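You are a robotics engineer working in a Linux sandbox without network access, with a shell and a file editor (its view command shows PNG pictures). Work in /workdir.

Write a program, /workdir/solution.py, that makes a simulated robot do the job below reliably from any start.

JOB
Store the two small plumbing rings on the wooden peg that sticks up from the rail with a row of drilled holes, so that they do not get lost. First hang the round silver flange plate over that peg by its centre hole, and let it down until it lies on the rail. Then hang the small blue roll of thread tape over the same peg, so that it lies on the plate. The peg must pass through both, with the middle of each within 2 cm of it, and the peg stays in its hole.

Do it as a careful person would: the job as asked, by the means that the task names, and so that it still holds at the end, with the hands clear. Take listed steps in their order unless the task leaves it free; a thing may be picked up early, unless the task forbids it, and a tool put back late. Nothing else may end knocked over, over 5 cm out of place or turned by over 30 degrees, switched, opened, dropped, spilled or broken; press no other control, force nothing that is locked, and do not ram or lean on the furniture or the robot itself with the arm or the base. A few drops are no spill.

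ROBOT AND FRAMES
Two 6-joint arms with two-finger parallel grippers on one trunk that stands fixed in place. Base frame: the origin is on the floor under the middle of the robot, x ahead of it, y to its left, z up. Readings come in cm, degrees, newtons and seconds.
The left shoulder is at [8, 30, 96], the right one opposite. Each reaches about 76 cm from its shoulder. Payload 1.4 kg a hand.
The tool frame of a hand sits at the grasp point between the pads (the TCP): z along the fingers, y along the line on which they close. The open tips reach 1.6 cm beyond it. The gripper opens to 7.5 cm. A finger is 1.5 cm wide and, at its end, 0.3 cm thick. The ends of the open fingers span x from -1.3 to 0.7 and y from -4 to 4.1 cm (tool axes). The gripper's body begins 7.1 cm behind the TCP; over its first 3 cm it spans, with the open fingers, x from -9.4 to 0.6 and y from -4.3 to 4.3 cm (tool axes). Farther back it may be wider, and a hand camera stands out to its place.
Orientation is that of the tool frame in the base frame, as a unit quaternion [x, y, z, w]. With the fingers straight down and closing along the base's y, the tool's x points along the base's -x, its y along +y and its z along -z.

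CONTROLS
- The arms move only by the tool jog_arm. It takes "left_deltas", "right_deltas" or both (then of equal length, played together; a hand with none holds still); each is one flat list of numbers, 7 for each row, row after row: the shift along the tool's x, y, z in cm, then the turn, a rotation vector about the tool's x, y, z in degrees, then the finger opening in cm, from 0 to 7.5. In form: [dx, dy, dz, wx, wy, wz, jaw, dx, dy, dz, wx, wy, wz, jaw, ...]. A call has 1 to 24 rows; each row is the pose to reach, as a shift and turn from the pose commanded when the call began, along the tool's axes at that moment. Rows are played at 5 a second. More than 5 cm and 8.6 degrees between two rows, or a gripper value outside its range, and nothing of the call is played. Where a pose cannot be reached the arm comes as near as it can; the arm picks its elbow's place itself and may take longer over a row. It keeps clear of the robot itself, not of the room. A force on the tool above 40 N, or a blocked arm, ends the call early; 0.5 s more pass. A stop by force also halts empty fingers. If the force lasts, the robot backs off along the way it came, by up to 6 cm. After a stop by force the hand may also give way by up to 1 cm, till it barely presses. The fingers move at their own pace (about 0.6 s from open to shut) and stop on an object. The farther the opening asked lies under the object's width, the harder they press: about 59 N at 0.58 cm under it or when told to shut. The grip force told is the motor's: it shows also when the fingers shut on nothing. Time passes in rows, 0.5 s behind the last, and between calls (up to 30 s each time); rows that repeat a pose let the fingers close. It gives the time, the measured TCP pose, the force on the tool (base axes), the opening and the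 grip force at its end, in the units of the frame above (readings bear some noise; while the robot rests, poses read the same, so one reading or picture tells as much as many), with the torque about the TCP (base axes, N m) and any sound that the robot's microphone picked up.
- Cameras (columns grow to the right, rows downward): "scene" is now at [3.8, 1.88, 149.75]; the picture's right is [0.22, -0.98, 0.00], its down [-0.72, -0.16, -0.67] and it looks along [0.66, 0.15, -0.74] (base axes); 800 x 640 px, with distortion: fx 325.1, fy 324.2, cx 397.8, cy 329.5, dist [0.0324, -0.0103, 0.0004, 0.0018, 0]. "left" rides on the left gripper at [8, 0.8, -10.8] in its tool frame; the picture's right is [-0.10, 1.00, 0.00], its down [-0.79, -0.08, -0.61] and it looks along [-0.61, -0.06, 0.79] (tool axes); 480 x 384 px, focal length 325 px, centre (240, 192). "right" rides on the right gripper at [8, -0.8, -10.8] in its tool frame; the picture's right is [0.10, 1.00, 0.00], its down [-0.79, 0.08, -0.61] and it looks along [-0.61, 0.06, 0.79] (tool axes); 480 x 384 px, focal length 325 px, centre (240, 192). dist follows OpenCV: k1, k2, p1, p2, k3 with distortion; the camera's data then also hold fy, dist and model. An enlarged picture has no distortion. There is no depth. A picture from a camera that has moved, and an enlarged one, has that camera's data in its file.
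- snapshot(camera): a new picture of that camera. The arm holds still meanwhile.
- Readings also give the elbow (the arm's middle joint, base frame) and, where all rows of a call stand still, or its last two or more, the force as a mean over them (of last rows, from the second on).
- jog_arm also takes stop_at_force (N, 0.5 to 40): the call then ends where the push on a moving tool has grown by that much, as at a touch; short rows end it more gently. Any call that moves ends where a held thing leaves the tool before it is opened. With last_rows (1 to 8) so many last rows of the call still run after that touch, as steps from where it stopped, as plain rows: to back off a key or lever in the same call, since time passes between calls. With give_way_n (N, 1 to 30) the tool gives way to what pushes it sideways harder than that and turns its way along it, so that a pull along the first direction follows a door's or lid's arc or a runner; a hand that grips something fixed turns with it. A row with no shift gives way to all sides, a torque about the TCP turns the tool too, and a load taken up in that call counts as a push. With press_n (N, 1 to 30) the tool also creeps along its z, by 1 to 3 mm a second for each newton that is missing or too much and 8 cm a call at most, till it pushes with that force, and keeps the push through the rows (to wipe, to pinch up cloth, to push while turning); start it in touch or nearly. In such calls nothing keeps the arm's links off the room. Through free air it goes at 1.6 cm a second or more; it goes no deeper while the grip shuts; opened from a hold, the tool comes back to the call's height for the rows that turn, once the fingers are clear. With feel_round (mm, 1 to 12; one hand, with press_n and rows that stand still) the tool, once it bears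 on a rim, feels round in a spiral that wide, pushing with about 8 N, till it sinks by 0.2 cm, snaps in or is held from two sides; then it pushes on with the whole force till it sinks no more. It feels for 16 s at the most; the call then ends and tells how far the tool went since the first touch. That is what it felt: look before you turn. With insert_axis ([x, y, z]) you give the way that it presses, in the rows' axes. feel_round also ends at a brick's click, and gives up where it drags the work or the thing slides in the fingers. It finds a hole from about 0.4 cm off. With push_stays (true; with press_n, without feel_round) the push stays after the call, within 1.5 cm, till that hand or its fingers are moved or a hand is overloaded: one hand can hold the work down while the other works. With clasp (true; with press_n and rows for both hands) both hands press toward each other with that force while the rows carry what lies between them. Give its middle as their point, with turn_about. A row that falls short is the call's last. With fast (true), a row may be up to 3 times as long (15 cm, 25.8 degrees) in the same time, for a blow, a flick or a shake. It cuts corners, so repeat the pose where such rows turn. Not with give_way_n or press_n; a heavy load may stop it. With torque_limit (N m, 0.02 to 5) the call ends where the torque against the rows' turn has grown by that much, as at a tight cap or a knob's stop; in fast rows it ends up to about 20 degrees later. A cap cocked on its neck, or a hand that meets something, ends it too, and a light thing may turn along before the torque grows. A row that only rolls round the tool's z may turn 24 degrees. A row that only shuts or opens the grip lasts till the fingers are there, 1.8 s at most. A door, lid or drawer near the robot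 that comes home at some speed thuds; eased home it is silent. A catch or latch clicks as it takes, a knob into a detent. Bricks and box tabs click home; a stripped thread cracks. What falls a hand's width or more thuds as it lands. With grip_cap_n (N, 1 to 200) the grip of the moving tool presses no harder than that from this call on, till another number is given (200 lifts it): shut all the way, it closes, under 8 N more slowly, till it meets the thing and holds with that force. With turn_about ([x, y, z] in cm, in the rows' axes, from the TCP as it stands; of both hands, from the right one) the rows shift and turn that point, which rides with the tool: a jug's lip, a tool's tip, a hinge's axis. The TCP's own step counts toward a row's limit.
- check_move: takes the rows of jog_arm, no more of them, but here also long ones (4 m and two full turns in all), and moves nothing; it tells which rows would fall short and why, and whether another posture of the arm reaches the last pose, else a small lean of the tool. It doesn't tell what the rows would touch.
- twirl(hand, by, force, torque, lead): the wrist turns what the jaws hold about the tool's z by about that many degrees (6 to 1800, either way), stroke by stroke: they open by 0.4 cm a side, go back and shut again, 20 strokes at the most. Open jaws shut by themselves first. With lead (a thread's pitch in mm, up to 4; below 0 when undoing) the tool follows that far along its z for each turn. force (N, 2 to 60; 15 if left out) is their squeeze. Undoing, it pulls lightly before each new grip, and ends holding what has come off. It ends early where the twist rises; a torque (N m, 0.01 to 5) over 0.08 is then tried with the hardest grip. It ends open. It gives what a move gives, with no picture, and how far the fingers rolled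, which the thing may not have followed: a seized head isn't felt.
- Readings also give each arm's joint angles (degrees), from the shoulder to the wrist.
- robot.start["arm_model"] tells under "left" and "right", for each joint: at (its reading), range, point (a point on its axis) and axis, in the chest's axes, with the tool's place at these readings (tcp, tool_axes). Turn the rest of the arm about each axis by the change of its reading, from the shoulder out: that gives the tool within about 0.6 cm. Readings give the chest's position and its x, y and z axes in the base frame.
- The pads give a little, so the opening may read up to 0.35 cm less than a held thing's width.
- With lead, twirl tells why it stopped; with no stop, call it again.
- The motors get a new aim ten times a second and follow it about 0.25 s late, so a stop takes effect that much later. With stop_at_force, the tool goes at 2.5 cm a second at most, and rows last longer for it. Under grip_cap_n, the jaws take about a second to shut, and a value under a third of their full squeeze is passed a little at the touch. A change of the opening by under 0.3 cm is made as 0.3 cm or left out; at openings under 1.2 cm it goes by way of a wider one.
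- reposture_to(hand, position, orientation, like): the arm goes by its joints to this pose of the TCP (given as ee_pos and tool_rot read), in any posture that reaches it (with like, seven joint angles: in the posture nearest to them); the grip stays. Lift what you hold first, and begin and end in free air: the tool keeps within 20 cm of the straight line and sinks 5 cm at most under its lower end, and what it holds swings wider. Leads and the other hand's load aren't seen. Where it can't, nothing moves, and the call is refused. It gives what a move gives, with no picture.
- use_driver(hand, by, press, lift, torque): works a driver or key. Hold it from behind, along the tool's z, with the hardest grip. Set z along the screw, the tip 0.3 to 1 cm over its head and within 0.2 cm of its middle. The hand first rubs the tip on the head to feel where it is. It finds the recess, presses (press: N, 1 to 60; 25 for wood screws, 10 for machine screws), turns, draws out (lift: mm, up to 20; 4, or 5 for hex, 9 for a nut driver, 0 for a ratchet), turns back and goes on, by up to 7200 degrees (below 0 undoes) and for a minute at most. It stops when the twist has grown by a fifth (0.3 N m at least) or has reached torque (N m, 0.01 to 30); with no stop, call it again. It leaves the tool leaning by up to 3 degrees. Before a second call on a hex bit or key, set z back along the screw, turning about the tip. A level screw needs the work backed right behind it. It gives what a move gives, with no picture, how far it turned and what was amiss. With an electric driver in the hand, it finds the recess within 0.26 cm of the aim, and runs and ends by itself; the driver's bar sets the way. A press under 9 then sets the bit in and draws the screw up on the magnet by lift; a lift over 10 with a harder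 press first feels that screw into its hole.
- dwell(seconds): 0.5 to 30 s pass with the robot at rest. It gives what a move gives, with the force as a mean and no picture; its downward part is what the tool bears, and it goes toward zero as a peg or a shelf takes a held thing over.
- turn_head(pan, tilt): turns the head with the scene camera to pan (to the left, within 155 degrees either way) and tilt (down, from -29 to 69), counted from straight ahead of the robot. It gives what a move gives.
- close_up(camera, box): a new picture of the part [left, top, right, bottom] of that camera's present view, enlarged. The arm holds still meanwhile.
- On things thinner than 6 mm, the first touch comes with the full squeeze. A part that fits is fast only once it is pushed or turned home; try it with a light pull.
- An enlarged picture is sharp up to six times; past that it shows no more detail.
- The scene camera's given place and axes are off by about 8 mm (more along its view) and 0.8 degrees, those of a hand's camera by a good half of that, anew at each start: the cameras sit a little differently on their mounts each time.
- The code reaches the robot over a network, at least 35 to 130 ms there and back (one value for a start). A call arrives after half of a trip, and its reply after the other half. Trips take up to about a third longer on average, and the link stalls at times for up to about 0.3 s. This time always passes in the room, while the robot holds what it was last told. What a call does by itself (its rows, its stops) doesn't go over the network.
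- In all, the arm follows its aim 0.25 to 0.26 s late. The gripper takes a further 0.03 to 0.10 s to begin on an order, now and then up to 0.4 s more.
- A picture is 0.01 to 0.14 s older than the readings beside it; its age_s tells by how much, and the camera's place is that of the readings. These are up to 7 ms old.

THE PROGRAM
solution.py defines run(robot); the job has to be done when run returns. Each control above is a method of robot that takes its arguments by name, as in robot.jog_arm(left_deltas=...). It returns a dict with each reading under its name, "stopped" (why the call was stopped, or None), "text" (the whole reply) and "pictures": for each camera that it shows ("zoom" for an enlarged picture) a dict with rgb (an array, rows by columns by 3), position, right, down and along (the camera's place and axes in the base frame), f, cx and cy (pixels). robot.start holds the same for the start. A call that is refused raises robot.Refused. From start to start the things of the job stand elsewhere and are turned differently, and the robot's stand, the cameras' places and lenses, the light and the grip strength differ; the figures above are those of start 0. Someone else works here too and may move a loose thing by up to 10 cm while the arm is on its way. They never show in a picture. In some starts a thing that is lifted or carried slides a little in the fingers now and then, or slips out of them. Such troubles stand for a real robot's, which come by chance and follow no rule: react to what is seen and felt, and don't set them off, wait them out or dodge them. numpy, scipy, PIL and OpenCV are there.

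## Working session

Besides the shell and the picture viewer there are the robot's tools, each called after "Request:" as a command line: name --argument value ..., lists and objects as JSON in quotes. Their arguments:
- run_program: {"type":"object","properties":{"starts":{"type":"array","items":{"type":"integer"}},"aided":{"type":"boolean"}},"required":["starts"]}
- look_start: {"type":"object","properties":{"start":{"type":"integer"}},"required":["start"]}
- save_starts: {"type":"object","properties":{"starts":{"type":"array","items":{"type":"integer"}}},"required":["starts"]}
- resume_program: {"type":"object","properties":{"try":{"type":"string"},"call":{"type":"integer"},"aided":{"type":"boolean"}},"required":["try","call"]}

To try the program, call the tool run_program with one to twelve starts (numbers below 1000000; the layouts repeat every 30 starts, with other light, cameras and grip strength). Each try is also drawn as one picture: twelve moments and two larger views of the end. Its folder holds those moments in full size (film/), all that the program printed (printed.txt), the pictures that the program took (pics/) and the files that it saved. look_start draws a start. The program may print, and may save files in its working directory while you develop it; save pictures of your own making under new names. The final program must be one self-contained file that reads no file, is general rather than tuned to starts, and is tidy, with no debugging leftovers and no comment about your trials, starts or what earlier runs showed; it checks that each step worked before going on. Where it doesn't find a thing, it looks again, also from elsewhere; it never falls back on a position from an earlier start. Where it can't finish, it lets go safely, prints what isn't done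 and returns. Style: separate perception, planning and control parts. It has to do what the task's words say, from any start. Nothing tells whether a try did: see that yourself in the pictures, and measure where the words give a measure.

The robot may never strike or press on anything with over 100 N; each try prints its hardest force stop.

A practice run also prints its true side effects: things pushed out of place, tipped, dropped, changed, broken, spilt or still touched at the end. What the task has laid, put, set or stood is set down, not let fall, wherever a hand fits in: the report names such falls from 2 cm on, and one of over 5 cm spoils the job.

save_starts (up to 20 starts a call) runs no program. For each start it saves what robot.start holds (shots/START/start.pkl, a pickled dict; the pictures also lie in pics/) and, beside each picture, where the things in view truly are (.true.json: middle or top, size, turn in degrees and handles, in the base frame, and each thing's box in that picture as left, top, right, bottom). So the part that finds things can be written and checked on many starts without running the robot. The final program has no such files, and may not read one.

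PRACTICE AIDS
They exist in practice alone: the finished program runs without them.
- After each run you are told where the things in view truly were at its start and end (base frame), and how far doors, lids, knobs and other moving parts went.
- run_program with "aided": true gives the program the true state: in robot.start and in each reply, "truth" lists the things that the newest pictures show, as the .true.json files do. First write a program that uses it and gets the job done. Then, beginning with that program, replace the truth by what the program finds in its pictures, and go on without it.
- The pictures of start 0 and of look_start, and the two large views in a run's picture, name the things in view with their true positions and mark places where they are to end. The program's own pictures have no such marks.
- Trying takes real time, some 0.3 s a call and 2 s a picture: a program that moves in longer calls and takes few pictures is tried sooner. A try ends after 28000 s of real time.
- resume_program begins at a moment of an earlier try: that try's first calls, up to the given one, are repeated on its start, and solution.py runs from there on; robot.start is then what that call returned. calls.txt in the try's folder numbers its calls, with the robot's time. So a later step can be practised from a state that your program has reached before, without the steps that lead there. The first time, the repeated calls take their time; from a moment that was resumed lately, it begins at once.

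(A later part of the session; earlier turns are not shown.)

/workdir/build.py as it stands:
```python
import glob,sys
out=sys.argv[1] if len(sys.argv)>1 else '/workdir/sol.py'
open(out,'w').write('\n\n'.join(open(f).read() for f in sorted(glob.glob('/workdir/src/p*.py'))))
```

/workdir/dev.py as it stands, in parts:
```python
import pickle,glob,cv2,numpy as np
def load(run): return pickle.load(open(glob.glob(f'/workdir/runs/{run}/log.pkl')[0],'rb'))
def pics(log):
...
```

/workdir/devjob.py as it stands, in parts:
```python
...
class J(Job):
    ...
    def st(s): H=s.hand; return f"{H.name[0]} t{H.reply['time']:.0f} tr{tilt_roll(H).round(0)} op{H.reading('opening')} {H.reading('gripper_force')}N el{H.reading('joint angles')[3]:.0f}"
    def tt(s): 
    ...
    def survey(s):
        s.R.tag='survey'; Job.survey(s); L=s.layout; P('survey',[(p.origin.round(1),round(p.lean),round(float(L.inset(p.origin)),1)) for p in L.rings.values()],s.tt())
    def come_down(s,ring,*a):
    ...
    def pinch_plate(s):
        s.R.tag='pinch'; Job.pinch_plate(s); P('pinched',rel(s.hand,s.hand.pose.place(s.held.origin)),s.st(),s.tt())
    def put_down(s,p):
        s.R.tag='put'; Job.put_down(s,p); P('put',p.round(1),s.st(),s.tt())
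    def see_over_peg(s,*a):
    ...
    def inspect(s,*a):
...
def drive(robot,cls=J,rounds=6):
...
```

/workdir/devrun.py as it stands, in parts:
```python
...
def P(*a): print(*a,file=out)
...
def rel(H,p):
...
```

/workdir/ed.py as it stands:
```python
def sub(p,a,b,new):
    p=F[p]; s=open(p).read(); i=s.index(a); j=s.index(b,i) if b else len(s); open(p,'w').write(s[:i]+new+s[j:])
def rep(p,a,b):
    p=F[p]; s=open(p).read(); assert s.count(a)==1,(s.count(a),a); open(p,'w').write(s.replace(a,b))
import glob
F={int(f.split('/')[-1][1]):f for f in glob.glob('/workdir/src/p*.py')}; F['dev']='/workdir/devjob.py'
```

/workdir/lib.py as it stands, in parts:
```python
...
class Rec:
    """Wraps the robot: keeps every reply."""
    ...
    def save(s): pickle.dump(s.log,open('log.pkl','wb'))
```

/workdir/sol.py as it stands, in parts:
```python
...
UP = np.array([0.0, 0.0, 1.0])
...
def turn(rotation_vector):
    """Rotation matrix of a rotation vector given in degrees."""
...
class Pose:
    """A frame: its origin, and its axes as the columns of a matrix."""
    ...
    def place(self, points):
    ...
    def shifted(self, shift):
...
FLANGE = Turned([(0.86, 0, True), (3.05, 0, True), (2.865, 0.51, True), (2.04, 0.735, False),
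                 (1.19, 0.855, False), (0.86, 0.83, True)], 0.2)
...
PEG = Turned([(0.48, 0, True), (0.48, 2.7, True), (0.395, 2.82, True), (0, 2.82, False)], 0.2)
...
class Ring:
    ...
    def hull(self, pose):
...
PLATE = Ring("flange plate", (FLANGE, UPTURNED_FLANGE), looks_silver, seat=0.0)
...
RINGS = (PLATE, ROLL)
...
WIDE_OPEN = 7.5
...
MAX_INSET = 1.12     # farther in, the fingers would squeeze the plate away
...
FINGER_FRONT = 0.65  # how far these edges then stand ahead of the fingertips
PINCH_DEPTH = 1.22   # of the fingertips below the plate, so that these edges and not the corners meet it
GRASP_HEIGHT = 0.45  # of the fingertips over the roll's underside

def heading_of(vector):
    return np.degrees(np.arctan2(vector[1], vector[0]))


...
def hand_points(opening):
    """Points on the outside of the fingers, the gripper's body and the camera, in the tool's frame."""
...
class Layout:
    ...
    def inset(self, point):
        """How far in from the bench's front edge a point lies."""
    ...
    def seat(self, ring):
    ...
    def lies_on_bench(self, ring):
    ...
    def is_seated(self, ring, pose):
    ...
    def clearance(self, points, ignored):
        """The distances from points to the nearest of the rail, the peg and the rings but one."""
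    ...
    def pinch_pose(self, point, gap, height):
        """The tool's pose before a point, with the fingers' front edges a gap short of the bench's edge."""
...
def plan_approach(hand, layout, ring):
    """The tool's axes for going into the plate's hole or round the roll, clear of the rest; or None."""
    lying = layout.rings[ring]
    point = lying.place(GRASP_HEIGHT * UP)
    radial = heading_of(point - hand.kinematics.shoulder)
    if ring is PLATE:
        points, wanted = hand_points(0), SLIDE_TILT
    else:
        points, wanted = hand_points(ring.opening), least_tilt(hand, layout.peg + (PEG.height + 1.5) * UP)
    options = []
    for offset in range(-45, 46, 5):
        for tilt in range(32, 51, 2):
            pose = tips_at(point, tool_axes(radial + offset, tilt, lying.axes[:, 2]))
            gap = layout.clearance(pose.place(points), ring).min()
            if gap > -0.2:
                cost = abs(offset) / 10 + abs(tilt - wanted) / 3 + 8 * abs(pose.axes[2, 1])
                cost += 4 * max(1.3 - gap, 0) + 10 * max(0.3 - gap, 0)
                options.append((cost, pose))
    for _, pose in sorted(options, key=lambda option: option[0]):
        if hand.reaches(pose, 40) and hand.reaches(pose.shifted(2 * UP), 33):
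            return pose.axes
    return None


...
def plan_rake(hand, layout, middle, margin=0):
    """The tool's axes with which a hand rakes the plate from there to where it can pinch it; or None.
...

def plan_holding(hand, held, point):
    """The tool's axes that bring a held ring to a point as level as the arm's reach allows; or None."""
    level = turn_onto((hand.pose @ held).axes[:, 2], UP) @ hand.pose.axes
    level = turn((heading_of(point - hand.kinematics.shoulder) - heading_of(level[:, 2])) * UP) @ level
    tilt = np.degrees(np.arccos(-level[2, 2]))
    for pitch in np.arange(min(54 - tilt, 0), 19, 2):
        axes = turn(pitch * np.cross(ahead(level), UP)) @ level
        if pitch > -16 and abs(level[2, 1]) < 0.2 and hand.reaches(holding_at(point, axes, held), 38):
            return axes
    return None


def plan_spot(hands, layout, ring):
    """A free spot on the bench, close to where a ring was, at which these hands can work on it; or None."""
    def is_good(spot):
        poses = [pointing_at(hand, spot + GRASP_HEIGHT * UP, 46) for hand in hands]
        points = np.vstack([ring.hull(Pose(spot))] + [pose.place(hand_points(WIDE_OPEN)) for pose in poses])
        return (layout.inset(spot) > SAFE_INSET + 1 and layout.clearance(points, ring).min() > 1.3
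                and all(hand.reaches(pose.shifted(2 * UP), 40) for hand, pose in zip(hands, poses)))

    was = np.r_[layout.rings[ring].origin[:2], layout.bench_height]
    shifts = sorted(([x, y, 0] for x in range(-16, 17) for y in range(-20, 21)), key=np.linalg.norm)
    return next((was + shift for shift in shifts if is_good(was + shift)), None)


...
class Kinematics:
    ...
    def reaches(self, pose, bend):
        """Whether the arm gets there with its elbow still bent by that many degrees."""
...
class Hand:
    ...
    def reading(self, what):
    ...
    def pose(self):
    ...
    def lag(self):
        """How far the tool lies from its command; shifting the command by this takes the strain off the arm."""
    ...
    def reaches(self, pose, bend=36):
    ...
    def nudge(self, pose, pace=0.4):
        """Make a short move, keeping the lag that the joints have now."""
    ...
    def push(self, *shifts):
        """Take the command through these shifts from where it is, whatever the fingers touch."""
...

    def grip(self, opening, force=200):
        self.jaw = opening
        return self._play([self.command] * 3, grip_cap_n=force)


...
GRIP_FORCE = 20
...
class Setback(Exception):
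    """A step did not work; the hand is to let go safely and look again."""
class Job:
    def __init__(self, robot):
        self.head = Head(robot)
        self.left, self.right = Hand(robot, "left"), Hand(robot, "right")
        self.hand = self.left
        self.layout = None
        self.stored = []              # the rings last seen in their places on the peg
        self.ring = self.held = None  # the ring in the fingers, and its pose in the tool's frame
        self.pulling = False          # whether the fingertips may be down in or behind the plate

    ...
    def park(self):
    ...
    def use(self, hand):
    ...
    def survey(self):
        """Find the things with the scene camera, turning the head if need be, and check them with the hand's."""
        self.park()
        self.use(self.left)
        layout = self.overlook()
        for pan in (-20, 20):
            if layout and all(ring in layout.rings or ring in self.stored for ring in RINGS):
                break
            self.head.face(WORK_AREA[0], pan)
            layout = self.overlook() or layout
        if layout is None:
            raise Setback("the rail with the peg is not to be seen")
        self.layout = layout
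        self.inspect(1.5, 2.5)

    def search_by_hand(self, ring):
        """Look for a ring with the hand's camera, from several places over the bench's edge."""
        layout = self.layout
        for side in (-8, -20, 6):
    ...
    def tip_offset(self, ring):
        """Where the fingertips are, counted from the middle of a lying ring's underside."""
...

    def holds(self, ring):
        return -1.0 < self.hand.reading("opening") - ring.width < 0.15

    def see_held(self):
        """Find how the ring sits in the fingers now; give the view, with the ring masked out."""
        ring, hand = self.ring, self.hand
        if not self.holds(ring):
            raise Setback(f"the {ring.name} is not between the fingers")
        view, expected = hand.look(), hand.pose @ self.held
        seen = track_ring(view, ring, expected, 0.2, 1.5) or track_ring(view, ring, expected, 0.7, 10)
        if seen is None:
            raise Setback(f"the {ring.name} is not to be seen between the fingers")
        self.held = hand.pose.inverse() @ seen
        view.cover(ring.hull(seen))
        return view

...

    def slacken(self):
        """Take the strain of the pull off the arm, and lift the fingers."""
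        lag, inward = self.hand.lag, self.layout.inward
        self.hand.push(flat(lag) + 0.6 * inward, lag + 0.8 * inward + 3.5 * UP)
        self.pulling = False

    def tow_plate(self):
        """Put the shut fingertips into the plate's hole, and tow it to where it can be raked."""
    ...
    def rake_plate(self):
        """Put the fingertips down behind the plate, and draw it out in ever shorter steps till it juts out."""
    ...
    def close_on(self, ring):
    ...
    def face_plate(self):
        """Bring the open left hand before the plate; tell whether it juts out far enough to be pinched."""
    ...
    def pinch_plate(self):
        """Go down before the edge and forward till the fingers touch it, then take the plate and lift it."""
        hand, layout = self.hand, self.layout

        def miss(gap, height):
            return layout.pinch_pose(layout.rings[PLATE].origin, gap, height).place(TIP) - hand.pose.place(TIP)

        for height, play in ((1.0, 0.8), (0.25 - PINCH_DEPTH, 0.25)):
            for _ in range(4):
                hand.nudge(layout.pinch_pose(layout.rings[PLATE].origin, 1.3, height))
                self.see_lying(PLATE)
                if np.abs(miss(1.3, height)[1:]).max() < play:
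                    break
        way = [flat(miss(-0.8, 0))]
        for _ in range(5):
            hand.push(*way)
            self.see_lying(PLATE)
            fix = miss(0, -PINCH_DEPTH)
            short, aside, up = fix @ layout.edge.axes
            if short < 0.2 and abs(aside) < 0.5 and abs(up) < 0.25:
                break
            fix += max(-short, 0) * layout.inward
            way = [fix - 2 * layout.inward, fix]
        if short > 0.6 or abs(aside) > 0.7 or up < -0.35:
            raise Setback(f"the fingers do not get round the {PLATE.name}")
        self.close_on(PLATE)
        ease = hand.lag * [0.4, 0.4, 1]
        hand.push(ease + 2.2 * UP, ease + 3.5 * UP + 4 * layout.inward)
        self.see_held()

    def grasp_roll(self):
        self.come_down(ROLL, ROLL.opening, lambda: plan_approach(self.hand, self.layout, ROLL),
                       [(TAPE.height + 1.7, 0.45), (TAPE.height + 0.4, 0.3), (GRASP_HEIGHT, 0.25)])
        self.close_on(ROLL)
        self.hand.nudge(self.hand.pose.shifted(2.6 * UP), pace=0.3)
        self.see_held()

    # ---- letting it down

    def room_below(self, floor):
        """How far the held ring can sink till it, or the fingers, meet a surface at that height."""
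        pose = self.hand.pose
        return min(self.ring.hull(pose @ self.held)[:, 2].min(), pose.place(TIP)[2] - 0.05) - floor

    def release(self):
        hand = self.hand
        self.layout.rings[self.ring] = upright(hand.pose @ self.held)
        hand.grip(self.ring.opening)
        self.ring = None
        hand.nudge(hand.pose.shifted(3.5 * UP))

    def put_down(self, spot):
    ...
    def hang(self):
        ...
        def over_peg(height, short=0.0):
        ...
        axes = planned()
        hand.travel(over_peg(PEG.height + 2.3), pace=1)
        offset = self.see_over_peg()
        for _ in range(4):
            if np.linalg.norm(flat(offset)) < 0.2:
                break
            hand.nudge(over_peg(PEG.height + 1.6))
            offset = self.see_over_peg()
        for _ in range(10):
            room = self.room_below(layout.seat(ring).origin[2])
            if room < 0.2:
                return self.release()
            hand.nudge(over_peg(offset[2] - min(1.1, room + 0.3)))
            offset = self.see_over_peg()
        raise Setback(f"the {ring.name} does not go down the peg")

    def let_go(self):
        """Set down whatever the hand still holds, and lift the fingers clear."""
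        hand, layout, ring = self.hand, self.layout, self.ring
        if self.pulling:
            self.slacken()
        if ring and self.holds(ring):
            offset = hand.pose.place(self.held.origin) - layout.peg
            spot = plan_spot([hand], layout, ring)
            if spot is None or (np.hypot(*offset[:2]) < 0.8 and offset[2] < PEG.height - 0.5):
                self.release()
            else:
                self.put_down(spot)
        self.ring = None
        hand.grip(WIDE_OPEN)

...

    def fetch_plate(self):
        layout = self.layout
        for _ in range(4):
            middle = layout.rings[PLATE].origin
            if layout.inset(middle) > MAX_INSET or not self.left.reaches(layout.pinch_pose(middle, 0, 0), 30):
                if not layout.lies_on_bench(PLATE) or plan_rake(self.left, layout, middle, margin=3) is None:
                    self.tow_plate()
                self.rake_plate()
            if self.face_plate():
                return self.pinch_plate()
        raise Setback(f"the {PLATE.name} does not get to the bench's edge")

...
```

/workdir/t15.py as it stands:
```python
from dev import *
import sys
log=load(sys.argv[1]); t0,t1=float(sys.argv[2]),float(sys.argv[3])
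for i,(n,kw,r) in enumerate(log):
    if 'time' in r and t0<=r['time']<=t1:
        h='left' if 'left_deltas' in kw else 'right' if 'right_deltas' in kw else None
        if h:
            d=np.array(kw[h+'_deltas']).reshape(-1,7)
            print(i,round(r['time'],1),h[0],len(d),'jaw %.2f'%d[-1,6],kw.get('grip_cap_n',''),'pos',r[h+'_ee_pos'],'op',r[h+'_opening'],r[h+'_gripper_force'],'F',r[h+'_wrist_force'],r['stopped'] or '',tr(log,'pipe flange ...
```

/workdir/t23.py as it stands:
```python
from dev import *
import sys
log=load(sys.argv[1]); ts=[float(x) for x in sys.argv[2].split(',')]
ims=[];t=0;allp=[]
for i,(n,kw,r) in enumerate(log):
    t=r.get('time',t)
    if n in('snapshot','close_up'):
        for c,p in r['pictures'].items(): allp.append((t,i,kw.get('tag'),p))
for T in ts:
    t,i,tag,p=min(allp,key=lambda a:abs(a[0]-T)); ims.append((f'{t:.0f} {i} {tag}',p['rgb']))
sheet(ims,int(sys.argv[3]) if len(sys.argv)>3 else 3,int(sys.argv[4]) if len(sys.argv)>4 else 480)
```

```bash
cd /workdir; cat > e2.py <<'E'
from ed import *
sub(5,'PINCH_DEPTH = 1.22','\n\ndef heading_of','''PINCH_DEPTH = 1.5    # of the fingertips below the plate, so that these edges and not the corners meet it
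FIRM_DEPTH = 2.1     # the same for a plate that has slipped before
GRASP_HEIGHT = 0.45  # of the fingertips over the underside of a ring that is taken where it lies
''')
rep(5,'''or round the roll, clear''','''or round a ring, clear''')
rep(5,'''    if ring is PLATE:
        points, wanted''','''    if ring.shape is FLANGE:
        points, wanted''')
rep(5,'''def plan_holding(''','''def plan_retreat(hand, layout, held, lift):
    """How far the pinched plate, once lifted, can go straight in from the edge."""
    points = hand.pose.shifted(lift * UP).place(np.vstack([hand_points(PLATE.width), PLATE.hull(held)]))
    return next((way for way in range(4, 8) if layout.clearance(points + (way + 1) * layout.inward, PLATE).min() < 1), 8)


def plan_holding(''')
rep(5,'''def plan_spot(hands, layout, ring):
    """A free spot on the bench, close to where a ring was, at which these hands can work on it; or None."""''','''def plan_spot(hands, layout, ring, point):
    """A free spot on the bench, close to a point, at which these hands can work on a ring; or None."""''')
rep(5,'''    was = np.r_[layout.rings[ring].origin[:2], layout.bench_height]
''','''    below = np.r_[point[:2], layout.bench_height]
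''')
rep(5,'next((was + shift for shift in shifts if is_good(was + shift)), None)','next((below + shift for shift in shifts if is_good(below + shift)), None)')

rep(7,'''        self.pulling = False          # whether''','''        self.depth = PINCH_DEPTH
        self.pulling = False          # whether''')
rep(7,'''        self.inspect(1.5, 2.5)
''','''        self.inspect(1.5, 2.5)
        for count, ring in enumerate(RINGS, 1):
            if ring not in self.stored and ring in layout.rings and layout.is_seated(ring, layout.rings[ring]):
                self.stored = list(RINGS[:count])
''')
sub(7,'    def holds(','    def see_held','''    def holds(self, ring):
        return self.hand.reading("gripper_force") > GRIP_FORCE / 3 and self.hand.reading("opening") < ring.width + 0.15

''')
rep(7,'''        if not self.holds(ring):
            raise Setback(f"the {ring.name} does not stay''','''        if not self.holds(ring) or hand.reading("opening") < ring.width - 1.0:
            raise Setback(f"the {ring.name} does not stay''')
rep(7,'0.25 - PINCH_DEPTH, 0.25','0.25 - self.depth, 0.25')
rep(7,'miss(0, -PINCH_DEPTH)','miss(0, -self.depth)')
sub(7,'        ease = hand.lag * [0.4','    # ---- letting it down','''        lift = self.depth + 0.9
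        raised = hand.lag * [0.4, 0.4, 1] + lift * UP
        hand.push(raised, raised + 0.3 * UP + plan_retreat(hand, layout, self.held, lift) * layout.inward)
        self.see_held()

    def grasp(self, ring):
        """Take a ring by its sides where it lies; for the upturned plate's low rim the fingertips touch the bench."""
        hand, height = self.hand, ring.shape.height
        self.come_down(ring, ring.opening, lambda: plan_approach(hand, self.layout, ring),
                       [(height + 1.7, 0.45), (height + 0.4, 0.3), (GRASP_HEIGHT, 0.25)])
        if ring is PLATE:
            hand.push(-(self.tip_offset(ring)[2] + 0.6) * UP)
        self.close_on(ring)
        hand.rise(2.6)
        self.see_held()

''')
rep(7,'''        hand.nudge(hand.pose.shifted(3.5 * UP))
''','''        hand.rise(3.5)
''')
rep(6,'''    def grip(self''','''    def rise(self, height):
        """Go straight up, beyond what it takes to stop pressing down."""
        return self.push((height + max(self.lag[2], 0)) * UP)

    def grip(self''')
sub(7,'''        for _ in range(10):
            room = self.room_below(layout.seat''','        raise Setback(f"the {ring.name} does not go down','''        stalls = 0
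        for _ in range(10):
            height, room = offset[2], self.room_below(layout.seat(ring).origin[2])
            if room < 0.2 + 0.25 * stalls:
                return self.release()
            if stalls == 3:
                break
            hand.nudge(over_peg(height - min(1.1, room + 0.3)))
            offset = self.see_over_peg()
            stalls = stalls + 1 if height - offset[2] < 0.15 else 0
''')
sub(7,'        if ring and self.holds(ring):','        self.ring = None\n        hand.grip(WIDE_OPEN)','''        if ring is PLATE:
            self.depth = FIRM_DEPTH
        if ring and self.holds(ring):
            middle = hand.pose.place(self.held.origin)
            offset, spot = middle - layout.peg, plan_spot([hand], layout, ring, middle)
            if spot is None or (np.hypot(*offset[:2]) < 0.8 and offset[2] < PEG.height - 0.5):
                self.release()
            else:
                self.put_down(spot)
''')
sub(7,'    def fetch_plate','\n\ndef run','''    def fetch_by_edge(self):
        layout = self.layout
        for _ in range(4):
            middle = layout.rings[PLATE].origin
            if layout.inset(middle) > MAX_INSET or not self.left.reaches(layout.pinch_pose(middle, 0, 0), 30):
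                if not layout.lies_on_bench(PLATE) or plan_rake(self.left, layout, middle, margin=3) is None:
                    self.tow_plate()
                self.rake_plate()
            if self.face_plate():
                return self.pinch_plate()
        raise Setback(f"the {PLATE.name} does not get to the bench's edge")

    def fetch(self, ring):
        """Get a ring into the left hand; the right one moves it first where need be."""
        layout = self.layout
        if ring not in layout.rings:
            self.search_by_hand(ring)
        if ring.shape is FLANGE:
            return self.fetch_by_edge()
        if plan_approach(self.left, layout, ring) is None:
            spot = plan_spot([self.left, self.right], layout, ring, layout.rings[ring].origin)
            if spot is None:
                raise Setback(f"there is no room for the {ring.name}")
            self.use(self.right)
            self.grasp(ring)
            self.put_down(spot)
            self.use(self.left)
        self.grasp(ring)

    def work(self):
        self.survey()
        for ring in RINGS:
            if ring not in self.stored:
                self.fetch(ring)
                self.hang()
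                self.stored.append(ring)
                self.inspect(0.6, 1.5)
                if ring not in self.stored:
                    raise Setback(f"the {ring.name} does not lie in its place")
''')
rep('dev','''    def put_down(s,p):''','''    def release(s):
        H=s.hand; P(' release',s.ring.name[:4],'room %.2f'%s.room_below(s.layout.seat(s.ring).origin[2]),'lag',H.lag,'lean %.0f'%((H.pose@s.held).lean),s.tt()); Job.release(s)
    def grasp(s,ring):
        Job.grasp(s,ring); P('grasped',rel(s.hand,s.hand.pose.place(s.held.origin)),s.st(),s.tt())
    def put_down(s,p):''')
rep('dev',"for p in L.rings.values()],s.tt())","for p in L.rings.values()],'FLIPPED' if PLATE.shape is not FLANGE else '',len(s.stored),s.tt())")
E
python e2.py; python build.py; cat > solution.py <<'E'
import sys; sys.path.insert(0,'/workdir')
from devjob import *
def run(robot): drive(robot)
E
python -c "import sol"; sed -n 55,60p runs/036_start60/calls.txt | cut -c1-150
```

```text
55 82.2 s jog_arm
56 82.3 s snapshot
57 86.3 s jog_arm
58 87.7 s jog_arm
59 90.1 s jog_arm
60 90.3 s close_up
```

```bash
cd /workdir; sed -n 66,82p lib.py; cat >> devjob.py <<'E'
def resume(robot,run,call,rounds=6):
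    import pickle
    log=pickle.load(open(f'/workdir/runs/{run}/log.pkl','rb'))
    now=robot.start; robot=Rec(robot); robot.start=log[0][2]
    try:
        j=J(robot)
        for H in (j.left,j.right):
            c=H.read_pose
            for n,kw,r in log[1:call+1]:
                if H.name+'_deltas' in kw:
                    d=np.array(kw[H.name+'_deltas']).reshape(-1,7)[-1]; c=c@Pose(d[:3],turn(d[3:6])); H.reply=r; H.jaw=d[6]
                    if r['stopped']: c=H.read_pose
            H.command=c
        for k in range(rounds):
            try: j.work(); break
            except Setback as e:
                P('SETBACK',e,j.st(),j.tt()); j.let_go()
        j.park(); P('END',j.st(),j.tt())
    finally: robot.save()
E
cat > solution.py <<'E'
import sys; sys.path.insert(0,'/workdir')
from devjob import *
def run(robot): resume(robot,'036_start60',59)
E
```

```text
    return robot.close_up(camera=cam,box=[float(u-w),float(v-w*.8),float(u+w),float(v+w*.8)])
NAMES=['pipe flange','thread tape','joining peg','dowelled rail']
class Rec:
    """Wraps the robot: keeps every reply."""
    def __init__(s,robot):
        s._r=robot; s.start=robot.start; s.Refused=robot.Refused; s.log=[('start',{},s._strip(robot.start))]; s.tag=''
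    def _strip(s,r):
        d={k:v for k,v in r.items() if k not in('text',)}
        if 'truth' in d: d['truth']=[t for t in d['truth'] if t['name'] in NAMES]
        return d
    def __getattr__(s,n):
        f=getattr(s._r,n)
        def g(**kw):
            r=f(**kw); s.log.append((n,dict(kw,tag=s.tag),s._strip(r))); return r
        return g
    def save(s): pickle.dump(s.log,open('log.pkl','wb'))
```

Request:
resume_program --try "036_start60" --call 59 --aided true

```text
start 60: the program ran to its end; ended at 420 s after 171 calls; force stops 0; side effects: flange tipped; flange on the floor; flange was dropped, not set down; picture: runs/043_start60/film.png
truly, at the start (base frame, cm): pipe flange middle [55.0, 5.0, 90.5], turned 0.0 degrees; fitter's bench top top [93.0, 5.0, 90.0], turned 90.0 degrees; thread tape middle [64.5, 5.8, 90.7], turned -92.0 degrees; sanding disc middle [55.5, 32.0, 90.1], turned 0.0 degrees; cabinet knob middle [57.3, -32.0, 91.7], turned 65.0 degrees; shelf pin middle [55.0, -20.0, 90.8], turned 178.0 degrees; hardware tray middle [61.0, -25.0, 91.5], turned 90.0 degrees; cabinet knob middle [61.8, -32.4, 91.7], turned 93.0 degrees; cup hinge middle [62.4, -25.4, 91.1], turned -171.0 degrees; wood glue bottle middle [58.0, 47.0, 98.4], turned 60.0 degrees; cabinet knob middle [65.8, -32.3, 91.7], turned 95.0 degrees; shelf pin middle [59.3, -12.4, 90.8], turned -163.0 degrees; joining peg middle [65.0, 23.5, 93.7], turned 0.0 degrees; cup hinge middle [62.5, -17.3, 91.1], turned -177.0 degrees; dowelled rail middle [65.0, 21.0, 91.7], turned 90.0 degrees; shelf pin middle [63.3, -12.5, 90.8], turned -171.0 degrees
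truly, at the end (base frame, cm): fitter's bench top top [93.0, 5.0, 90.0], turned 90.0 degrees; thread tape middle [64.5, 5.8, 90.7], turned -92.0 degrees; cabinet knob middle [57.3, -32.0, 91.7], turned 65.0 degrees; cabinet knob middle [56.7, -36.8, 91.7], turned 70.0 degrees; sanding disc middle [55.5, 32.0, 90.1], turned 0.0 degrees; shelf pin middle [55.0, -20.0, 90.8], turned 178.0 degrees; cabinet knob middle [61.8, -32.4, 91.7], turned 93.0 degrees; hardware tray middle [61.0, -25.0, 91.5], turned 90.0 degrees; cabinet knob middle [61.4, -37.1, 91.7], turned 84.0 degrees; cup hinge middle [62.4, -25.4, 91.1], turned -171.0 degrees; cabinet knob middle [65.8, -32.3, 91.7], turned 95.0 degrees; joining peg middle [65.0, 23.5, 93.7], turned 0.0 degrees; shelf pin middle [59.3, -12.4, 90.8], turned -163.0 degrees; cup hinge middle [62.5, -17.3, 91.1], turned -177.0 degrees; cabinet knob middle [66.2, -36.8, 91.7], turned 110.0 degrees; dowelled rail middle [65.0, 21.0, 91.7], turned 90.0 degrees
truly, parts that move: hinge stile screw slides from 0 (shut) to 14 (open) mm: 0 at the start, 0 to 0 on the way, 0 at the end
```

```bash
cd /workdir; cut -c1-220 runs/043_start60/dbg.txt | head -40; python t15.py 043_start60 90 160 2>&1 | cut -c1-220 | head -30
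```

```text
survey [(array([57.1, 19.9, 90.5]), 0, 9.8), (array([64.6,  5.5, 90.4]), 0, 17.2)]  0 [57.2, 20.3, 90.5] [64.5, 5.8, 90.7]
 down flan 3 [ 3.59 -0.01  1.45] l t111 tr[36.  0.] op2.96 0.1N el63
 press [ 3.87 -0.    0.14] [1.3, -0.3, 5.1]
  pull [-8.04 -0.07] [2.91 0.12 0.19] [5.5, -1.0, 2.4] ([52.1, 20.3, 90.5], 0)
  pull [-1.9  -0.02] [2.9  0.11 0.18] [5.5, 0.5, 2.5] ([50.2, 20.1, 90.5], 0)
   inset 2.93 true 0.6 head 0.5
  pull [-0.6  -0.01] [2.9  0.12 0.19] [5.7, -0.2, 2.6] ([49.5, 20.1, 90.5], 0)
   inset 2.25 true -0.1 head 1.0
  pull [-0.6  -0.01] [2.93 0.12 0.19] [5.3, 0.4, 1.1] ([48.9, 20.1, 90.5], 0)
   inset 1.63 true -0.7 head 1.0
  pull [-0.6  -0.01] [2.93 0.13 0.19] [5.4, 0.2, 2.1] ([48.4, 20.1, 90.5], 0)
   inset 1.06 true -1.2 head 1.0
  pull [-0.18 -0.  ] [2.91 0.13 0.19] [4.8, -0.3, 1.8] ([48.3, 20.1, 90.5], 0)
   inset 0.96 true -1.3 head 1.0
SETBACK the flange plate is not where it was l t137 tr[43.  0.] op7.52 0.1N el118 [29.6, 13.1, 0.5]180 [64.5, 5.8, 90.7]
survey [(array([64.7,  5.7, 90.4]), 0, 17.2)]  0 - [64.5, 5.8, 90.7]
SETBACK the flange plate is not to be seen l t189 tr[25.  0.] op7.52 0.1N el89 - [64.5, 5.8, 90.7]
survey [(array([64.6,  5.6, 90.4]), 0, 17.3)]  0 - [64.5, 5.8, 90.7]
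SETBACK the flange plate is not to be seen l t250 tr[25.  0.] op7.52 0.2N el90 - [64.5, 5.8, 90.7]
survey [(array([64.8,  5.8, 90.3]), 0, 17.3)]  0 - [64.5, 5.8, 90.7]
 down flan 1 [-3.4  -1.1   4.64] r t306 tr[36. 18.] op0.0 0.1N el75
SETBACK the flange plate is not where it was r t306 tr[36. 18.] op0.0 0.1N el75 - [64.5, 5.8, 90.7]
survey [(array([64.6,  5.6, 90.5]), 0, 17.1)]  0 - [64.5, 5.8, 90.7]
SETBACK the flange plate is not to be seen l t359 tr[25.  0.] op7.52 0.1N el89 - [64.5, 5.8, 90.7]
survey [(array([64.6,  5.6, 90.4]), 0, 17.1)]  0 - [64.5, 5.8, 90.7]
SETBACK the flange plate is not to be seen l t412 tr[25.  0.] op7.52 0.1N el90 - [64.5, 5.8, 90.7]
END l t420 tr[25.  0.] op7.52 0.0N el98 - [64.5, 5.8, 90.7]
6 96.6 l 11 jaw 7.50  pos [56.68, 20.68, 98.47] op 7.44 0.0 F [-0.6, 0.2, 1.8]  [57.2, 20.3, 90.5]
9 102.4 l 3 jaw 3.00 20 pos [56.63, 20.68, 98.43] op 2.96 0.0 F [0.2, 0.9, 1.3]  [57.2, 20.3, 90.5]
10 104.9 l 9 jaw 3.00  pos [57.08, 17.66, 96.54] op 2.96 0.1 F [-0.6, -0.2, 1.9]  [57.2, 20.3, 90.5]
12 109.1 l 16 jaw 3.00  pos [60.34, 20.03, 93.1] op 2.96 0.1 F [-7.2, 1.1, -1.3]  [57.2, 20.3, 90.5]
14 110.7 l 4 jaw 3.00  pos [60.55, 20.39, 93.2] op 2.96 0.1 F [-3.8, 0.5, -1.3]  [57.2, 20.3, 90.5]
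16 113.0 l 7 jaw 3.00  pos [60.81, 20.4, 91.87] op 2.96 0.0 F [1.3, -0.3, 5.1]  [57.2, 20.3, 90.5]
18 117.6 l 19 jaw 3.00  pos [54.47, 20.14, 91.87] op 2.96 0.4 F [5.5, -1.0, 2.4]  [52.1, 20.3, 90.5]
20 119.8 l 6 jaw 3.00  pos [52.54, 20.0, 91.88] op 2.96 0.1 F [5.5, 0.5, 2.5]  [50.2, 20.1, 90.5]
22 121.4 l 4 jaw 3.00  pos [51.9, 19.97, 91.86] op 2.96 0.2 F [5.7, -0.2, 2.6]  [49.5, 20.1, 90.5]
24 123.1 l 4 jaw 3.00  pos [51.3, 19.95, 91.86] op 2.96 0.6 F [5.3, 0.4, 1.1]  [48.9, 20.1, 90.5]
26 124.8 l 4 jaw 3.00  pos [50.73, 19.93, 91.85] op 2.96 0.1 F [5.4, 0.2, 2.1]  [48.4, 20.1, 90.5]
28 126.2 l 3 jaw 3.00  pos [50.61, 19.94, 91.85] op 2.96 0.4 F [4.8, -0.3, 1.8]  [48.3, 20.1, 90.5]
30 127.7 l 3 jaw 3.00  pos [50.61, 19.94, 91.84] op 2.96 0.2 F [1.9, 0.3, 0.5]  [48.3, 20.1, 90.5]
31 129.1 l 3 jaw 7.50 200 pos [50.44, 18.57, 92.0] op 7.48 0.0 F [-0.5, -2.3, 1.2]  [48.3, 20.1, 90.5]
32 133.7 l 20 jaw 7.50  pos [50.06, 16.23, 94.47] op 7.52 0.1 F [-2.5, 1.2, -1.9]  [29.3, 11.9, 1.8]
33 134.9 l 3 jaw 7.50 200 pos [50.07, 16.23, 94.48] op 7.52 0.0 F [-2.6, 0.9, -1.4]  [29.6, 13.1, 0.5]
34 137.3 l 9 jaw 7.50  pos [42.96, 16.89, 94.78] op 7.52 0.1 F [2.8, -0.9, 1.3]  [29.6, 13.1, 0.5]
36 139.4 l 3 jaw 7.50 200 pos [42.95, 16.88, 94.77] op 7.52 0.0 F [2.6, -0.6, 0.6]  [29.6, 13.1, 0.5]
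37 142.1 l 10 jaw 7.50  pos [41.04, 27.29, 99.69] op 7.52 0.0 F [-3.4, -1.0, -2.2]  [29.6, 13.1, 0.5]
```

```bash
cd /workdir; python t23.py 043_start60 111,113,126,137 2 640; ls runs/043_start60 runs/043_start60/film
```

```text
runs/043_start60:
calls.txt
dbg.txt
film
film.png
log.pkl
pics
printed.txt
solution.py

runs/043_start60/film:
00_75s.png
01_97s.png
02_118s.png
03_150s.png
04_160s.png
05_194s.png
06_220s.png
07_250s.png
08_274s.png
09_330s.png
10_376s.png
11_420s.png
```

View /workdir/pics/m.png

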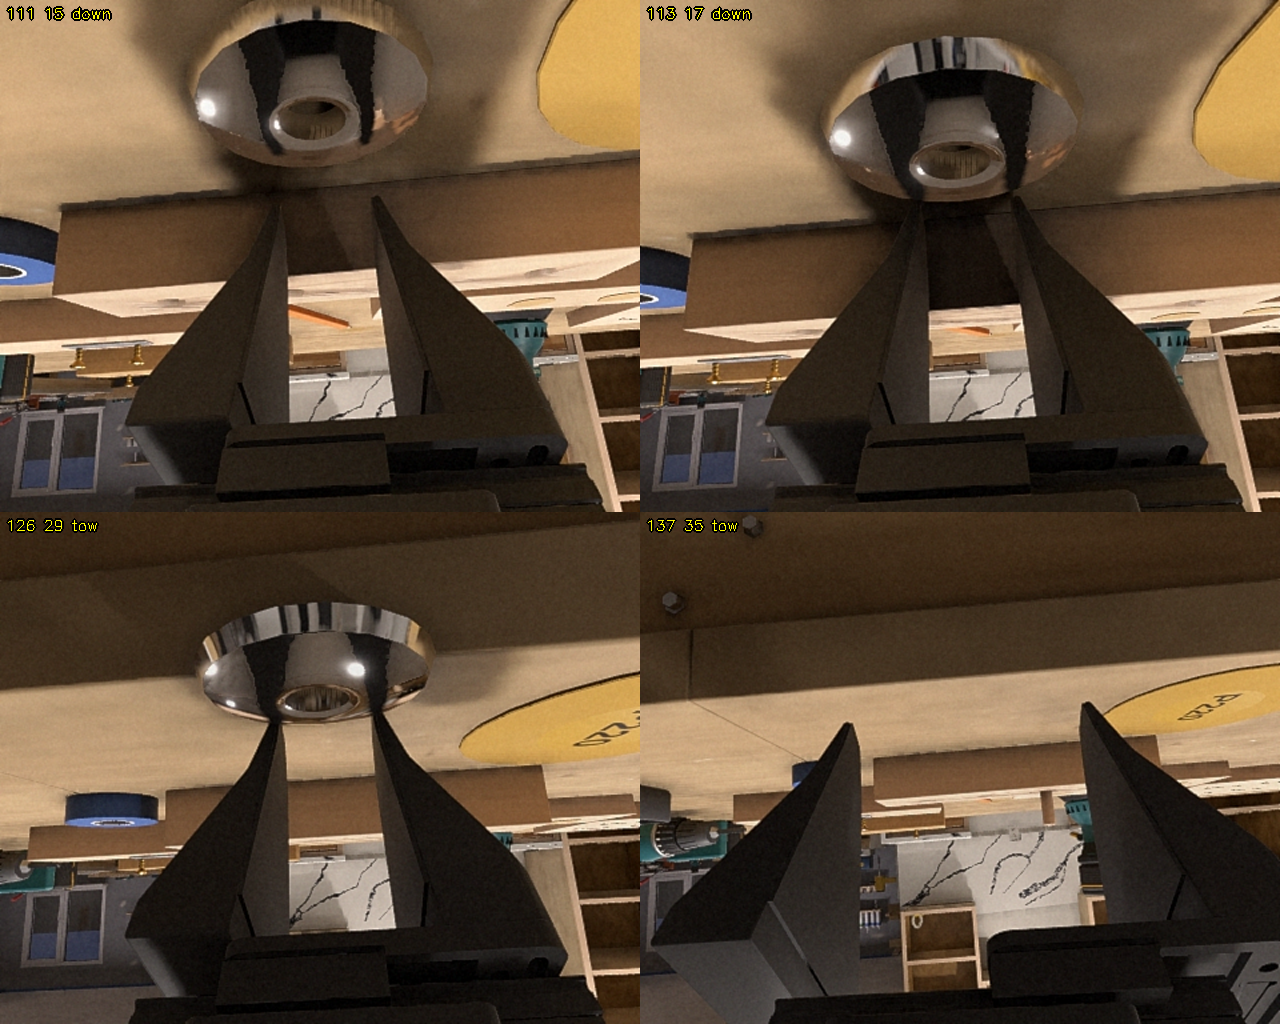

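```bash
cd /workdir; cat > e3.py <<'E'
from ed import *
rep(7,'''    def slacken(self):
        """Take the strain of the pull off the arm, and lift the fingers."""
        lag, inward = self.hand.lag, self.layout.inward
''','''    def slacken(self, spread=False):
        """Take the strain of the pull off the arm, and lift the fingers."""
        lag, inward = self.hand.lag, self.layout.inward
        if spread:
            self.hand.grip(WIDE_OPEN)
''')
rep(7,'''        hand.grip(WIDE_OPEN)
        self.slacken()
''','''        self.slacken(spread=True)
''')
sub('dev','        for H in (j.left,j.right):','        for k in range(rounds):\n            try: j.work(); break\n            except Setback as e:\n                P(\'SETBACK\',e,j.st(),j.tt()); j.let_go()\n        j.park(); P(\'END\',j.st(),j.tt())\n    finally: robot.save()\n','''        for H in (j.left,j.right): H.reply=now; H.command=H.read_pose
''')
E
python e3.py; python build.py; tail -14 devjob.py; cat > solution.py <<'E'
import sys; sys.path.insert(0,'/workdir')
from devjob import *
def run(robot): drive(robot)
E
cp solution.py stub.py
cat > rep.sh <<'E'
for d in runs/$1_start*; do echo "== $d"; grep -v "  pull\|  pinch\|  both\|   inset\|^ down\|^ press" $d/dbg.txt | sed 's/array//g' | cut -c1-170 | head -${2:-16}; done
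E
```

```text
    finally: robot.save()
def resume(robot,run,call,rounds=6):
    import pickle
    log=pickle.load(open(f'/workdir/runs/{run}/log.pkl','rb'))
    now=robot.start; robot=Rec(robot); robot.start=log[0][2]
    try:
        j=J(robot)
        for H in (j.left,j.right): H.reply=now; H.command=H.read_pose
        for k in range(rounds):
            try: j.work(); break
            except Setback as e:
                P('SETBACK',e,j.st(),j.tt()); j.let_go()
        j.park(); P('END',j.st(),j.tt())
    finally: robot.save()
```

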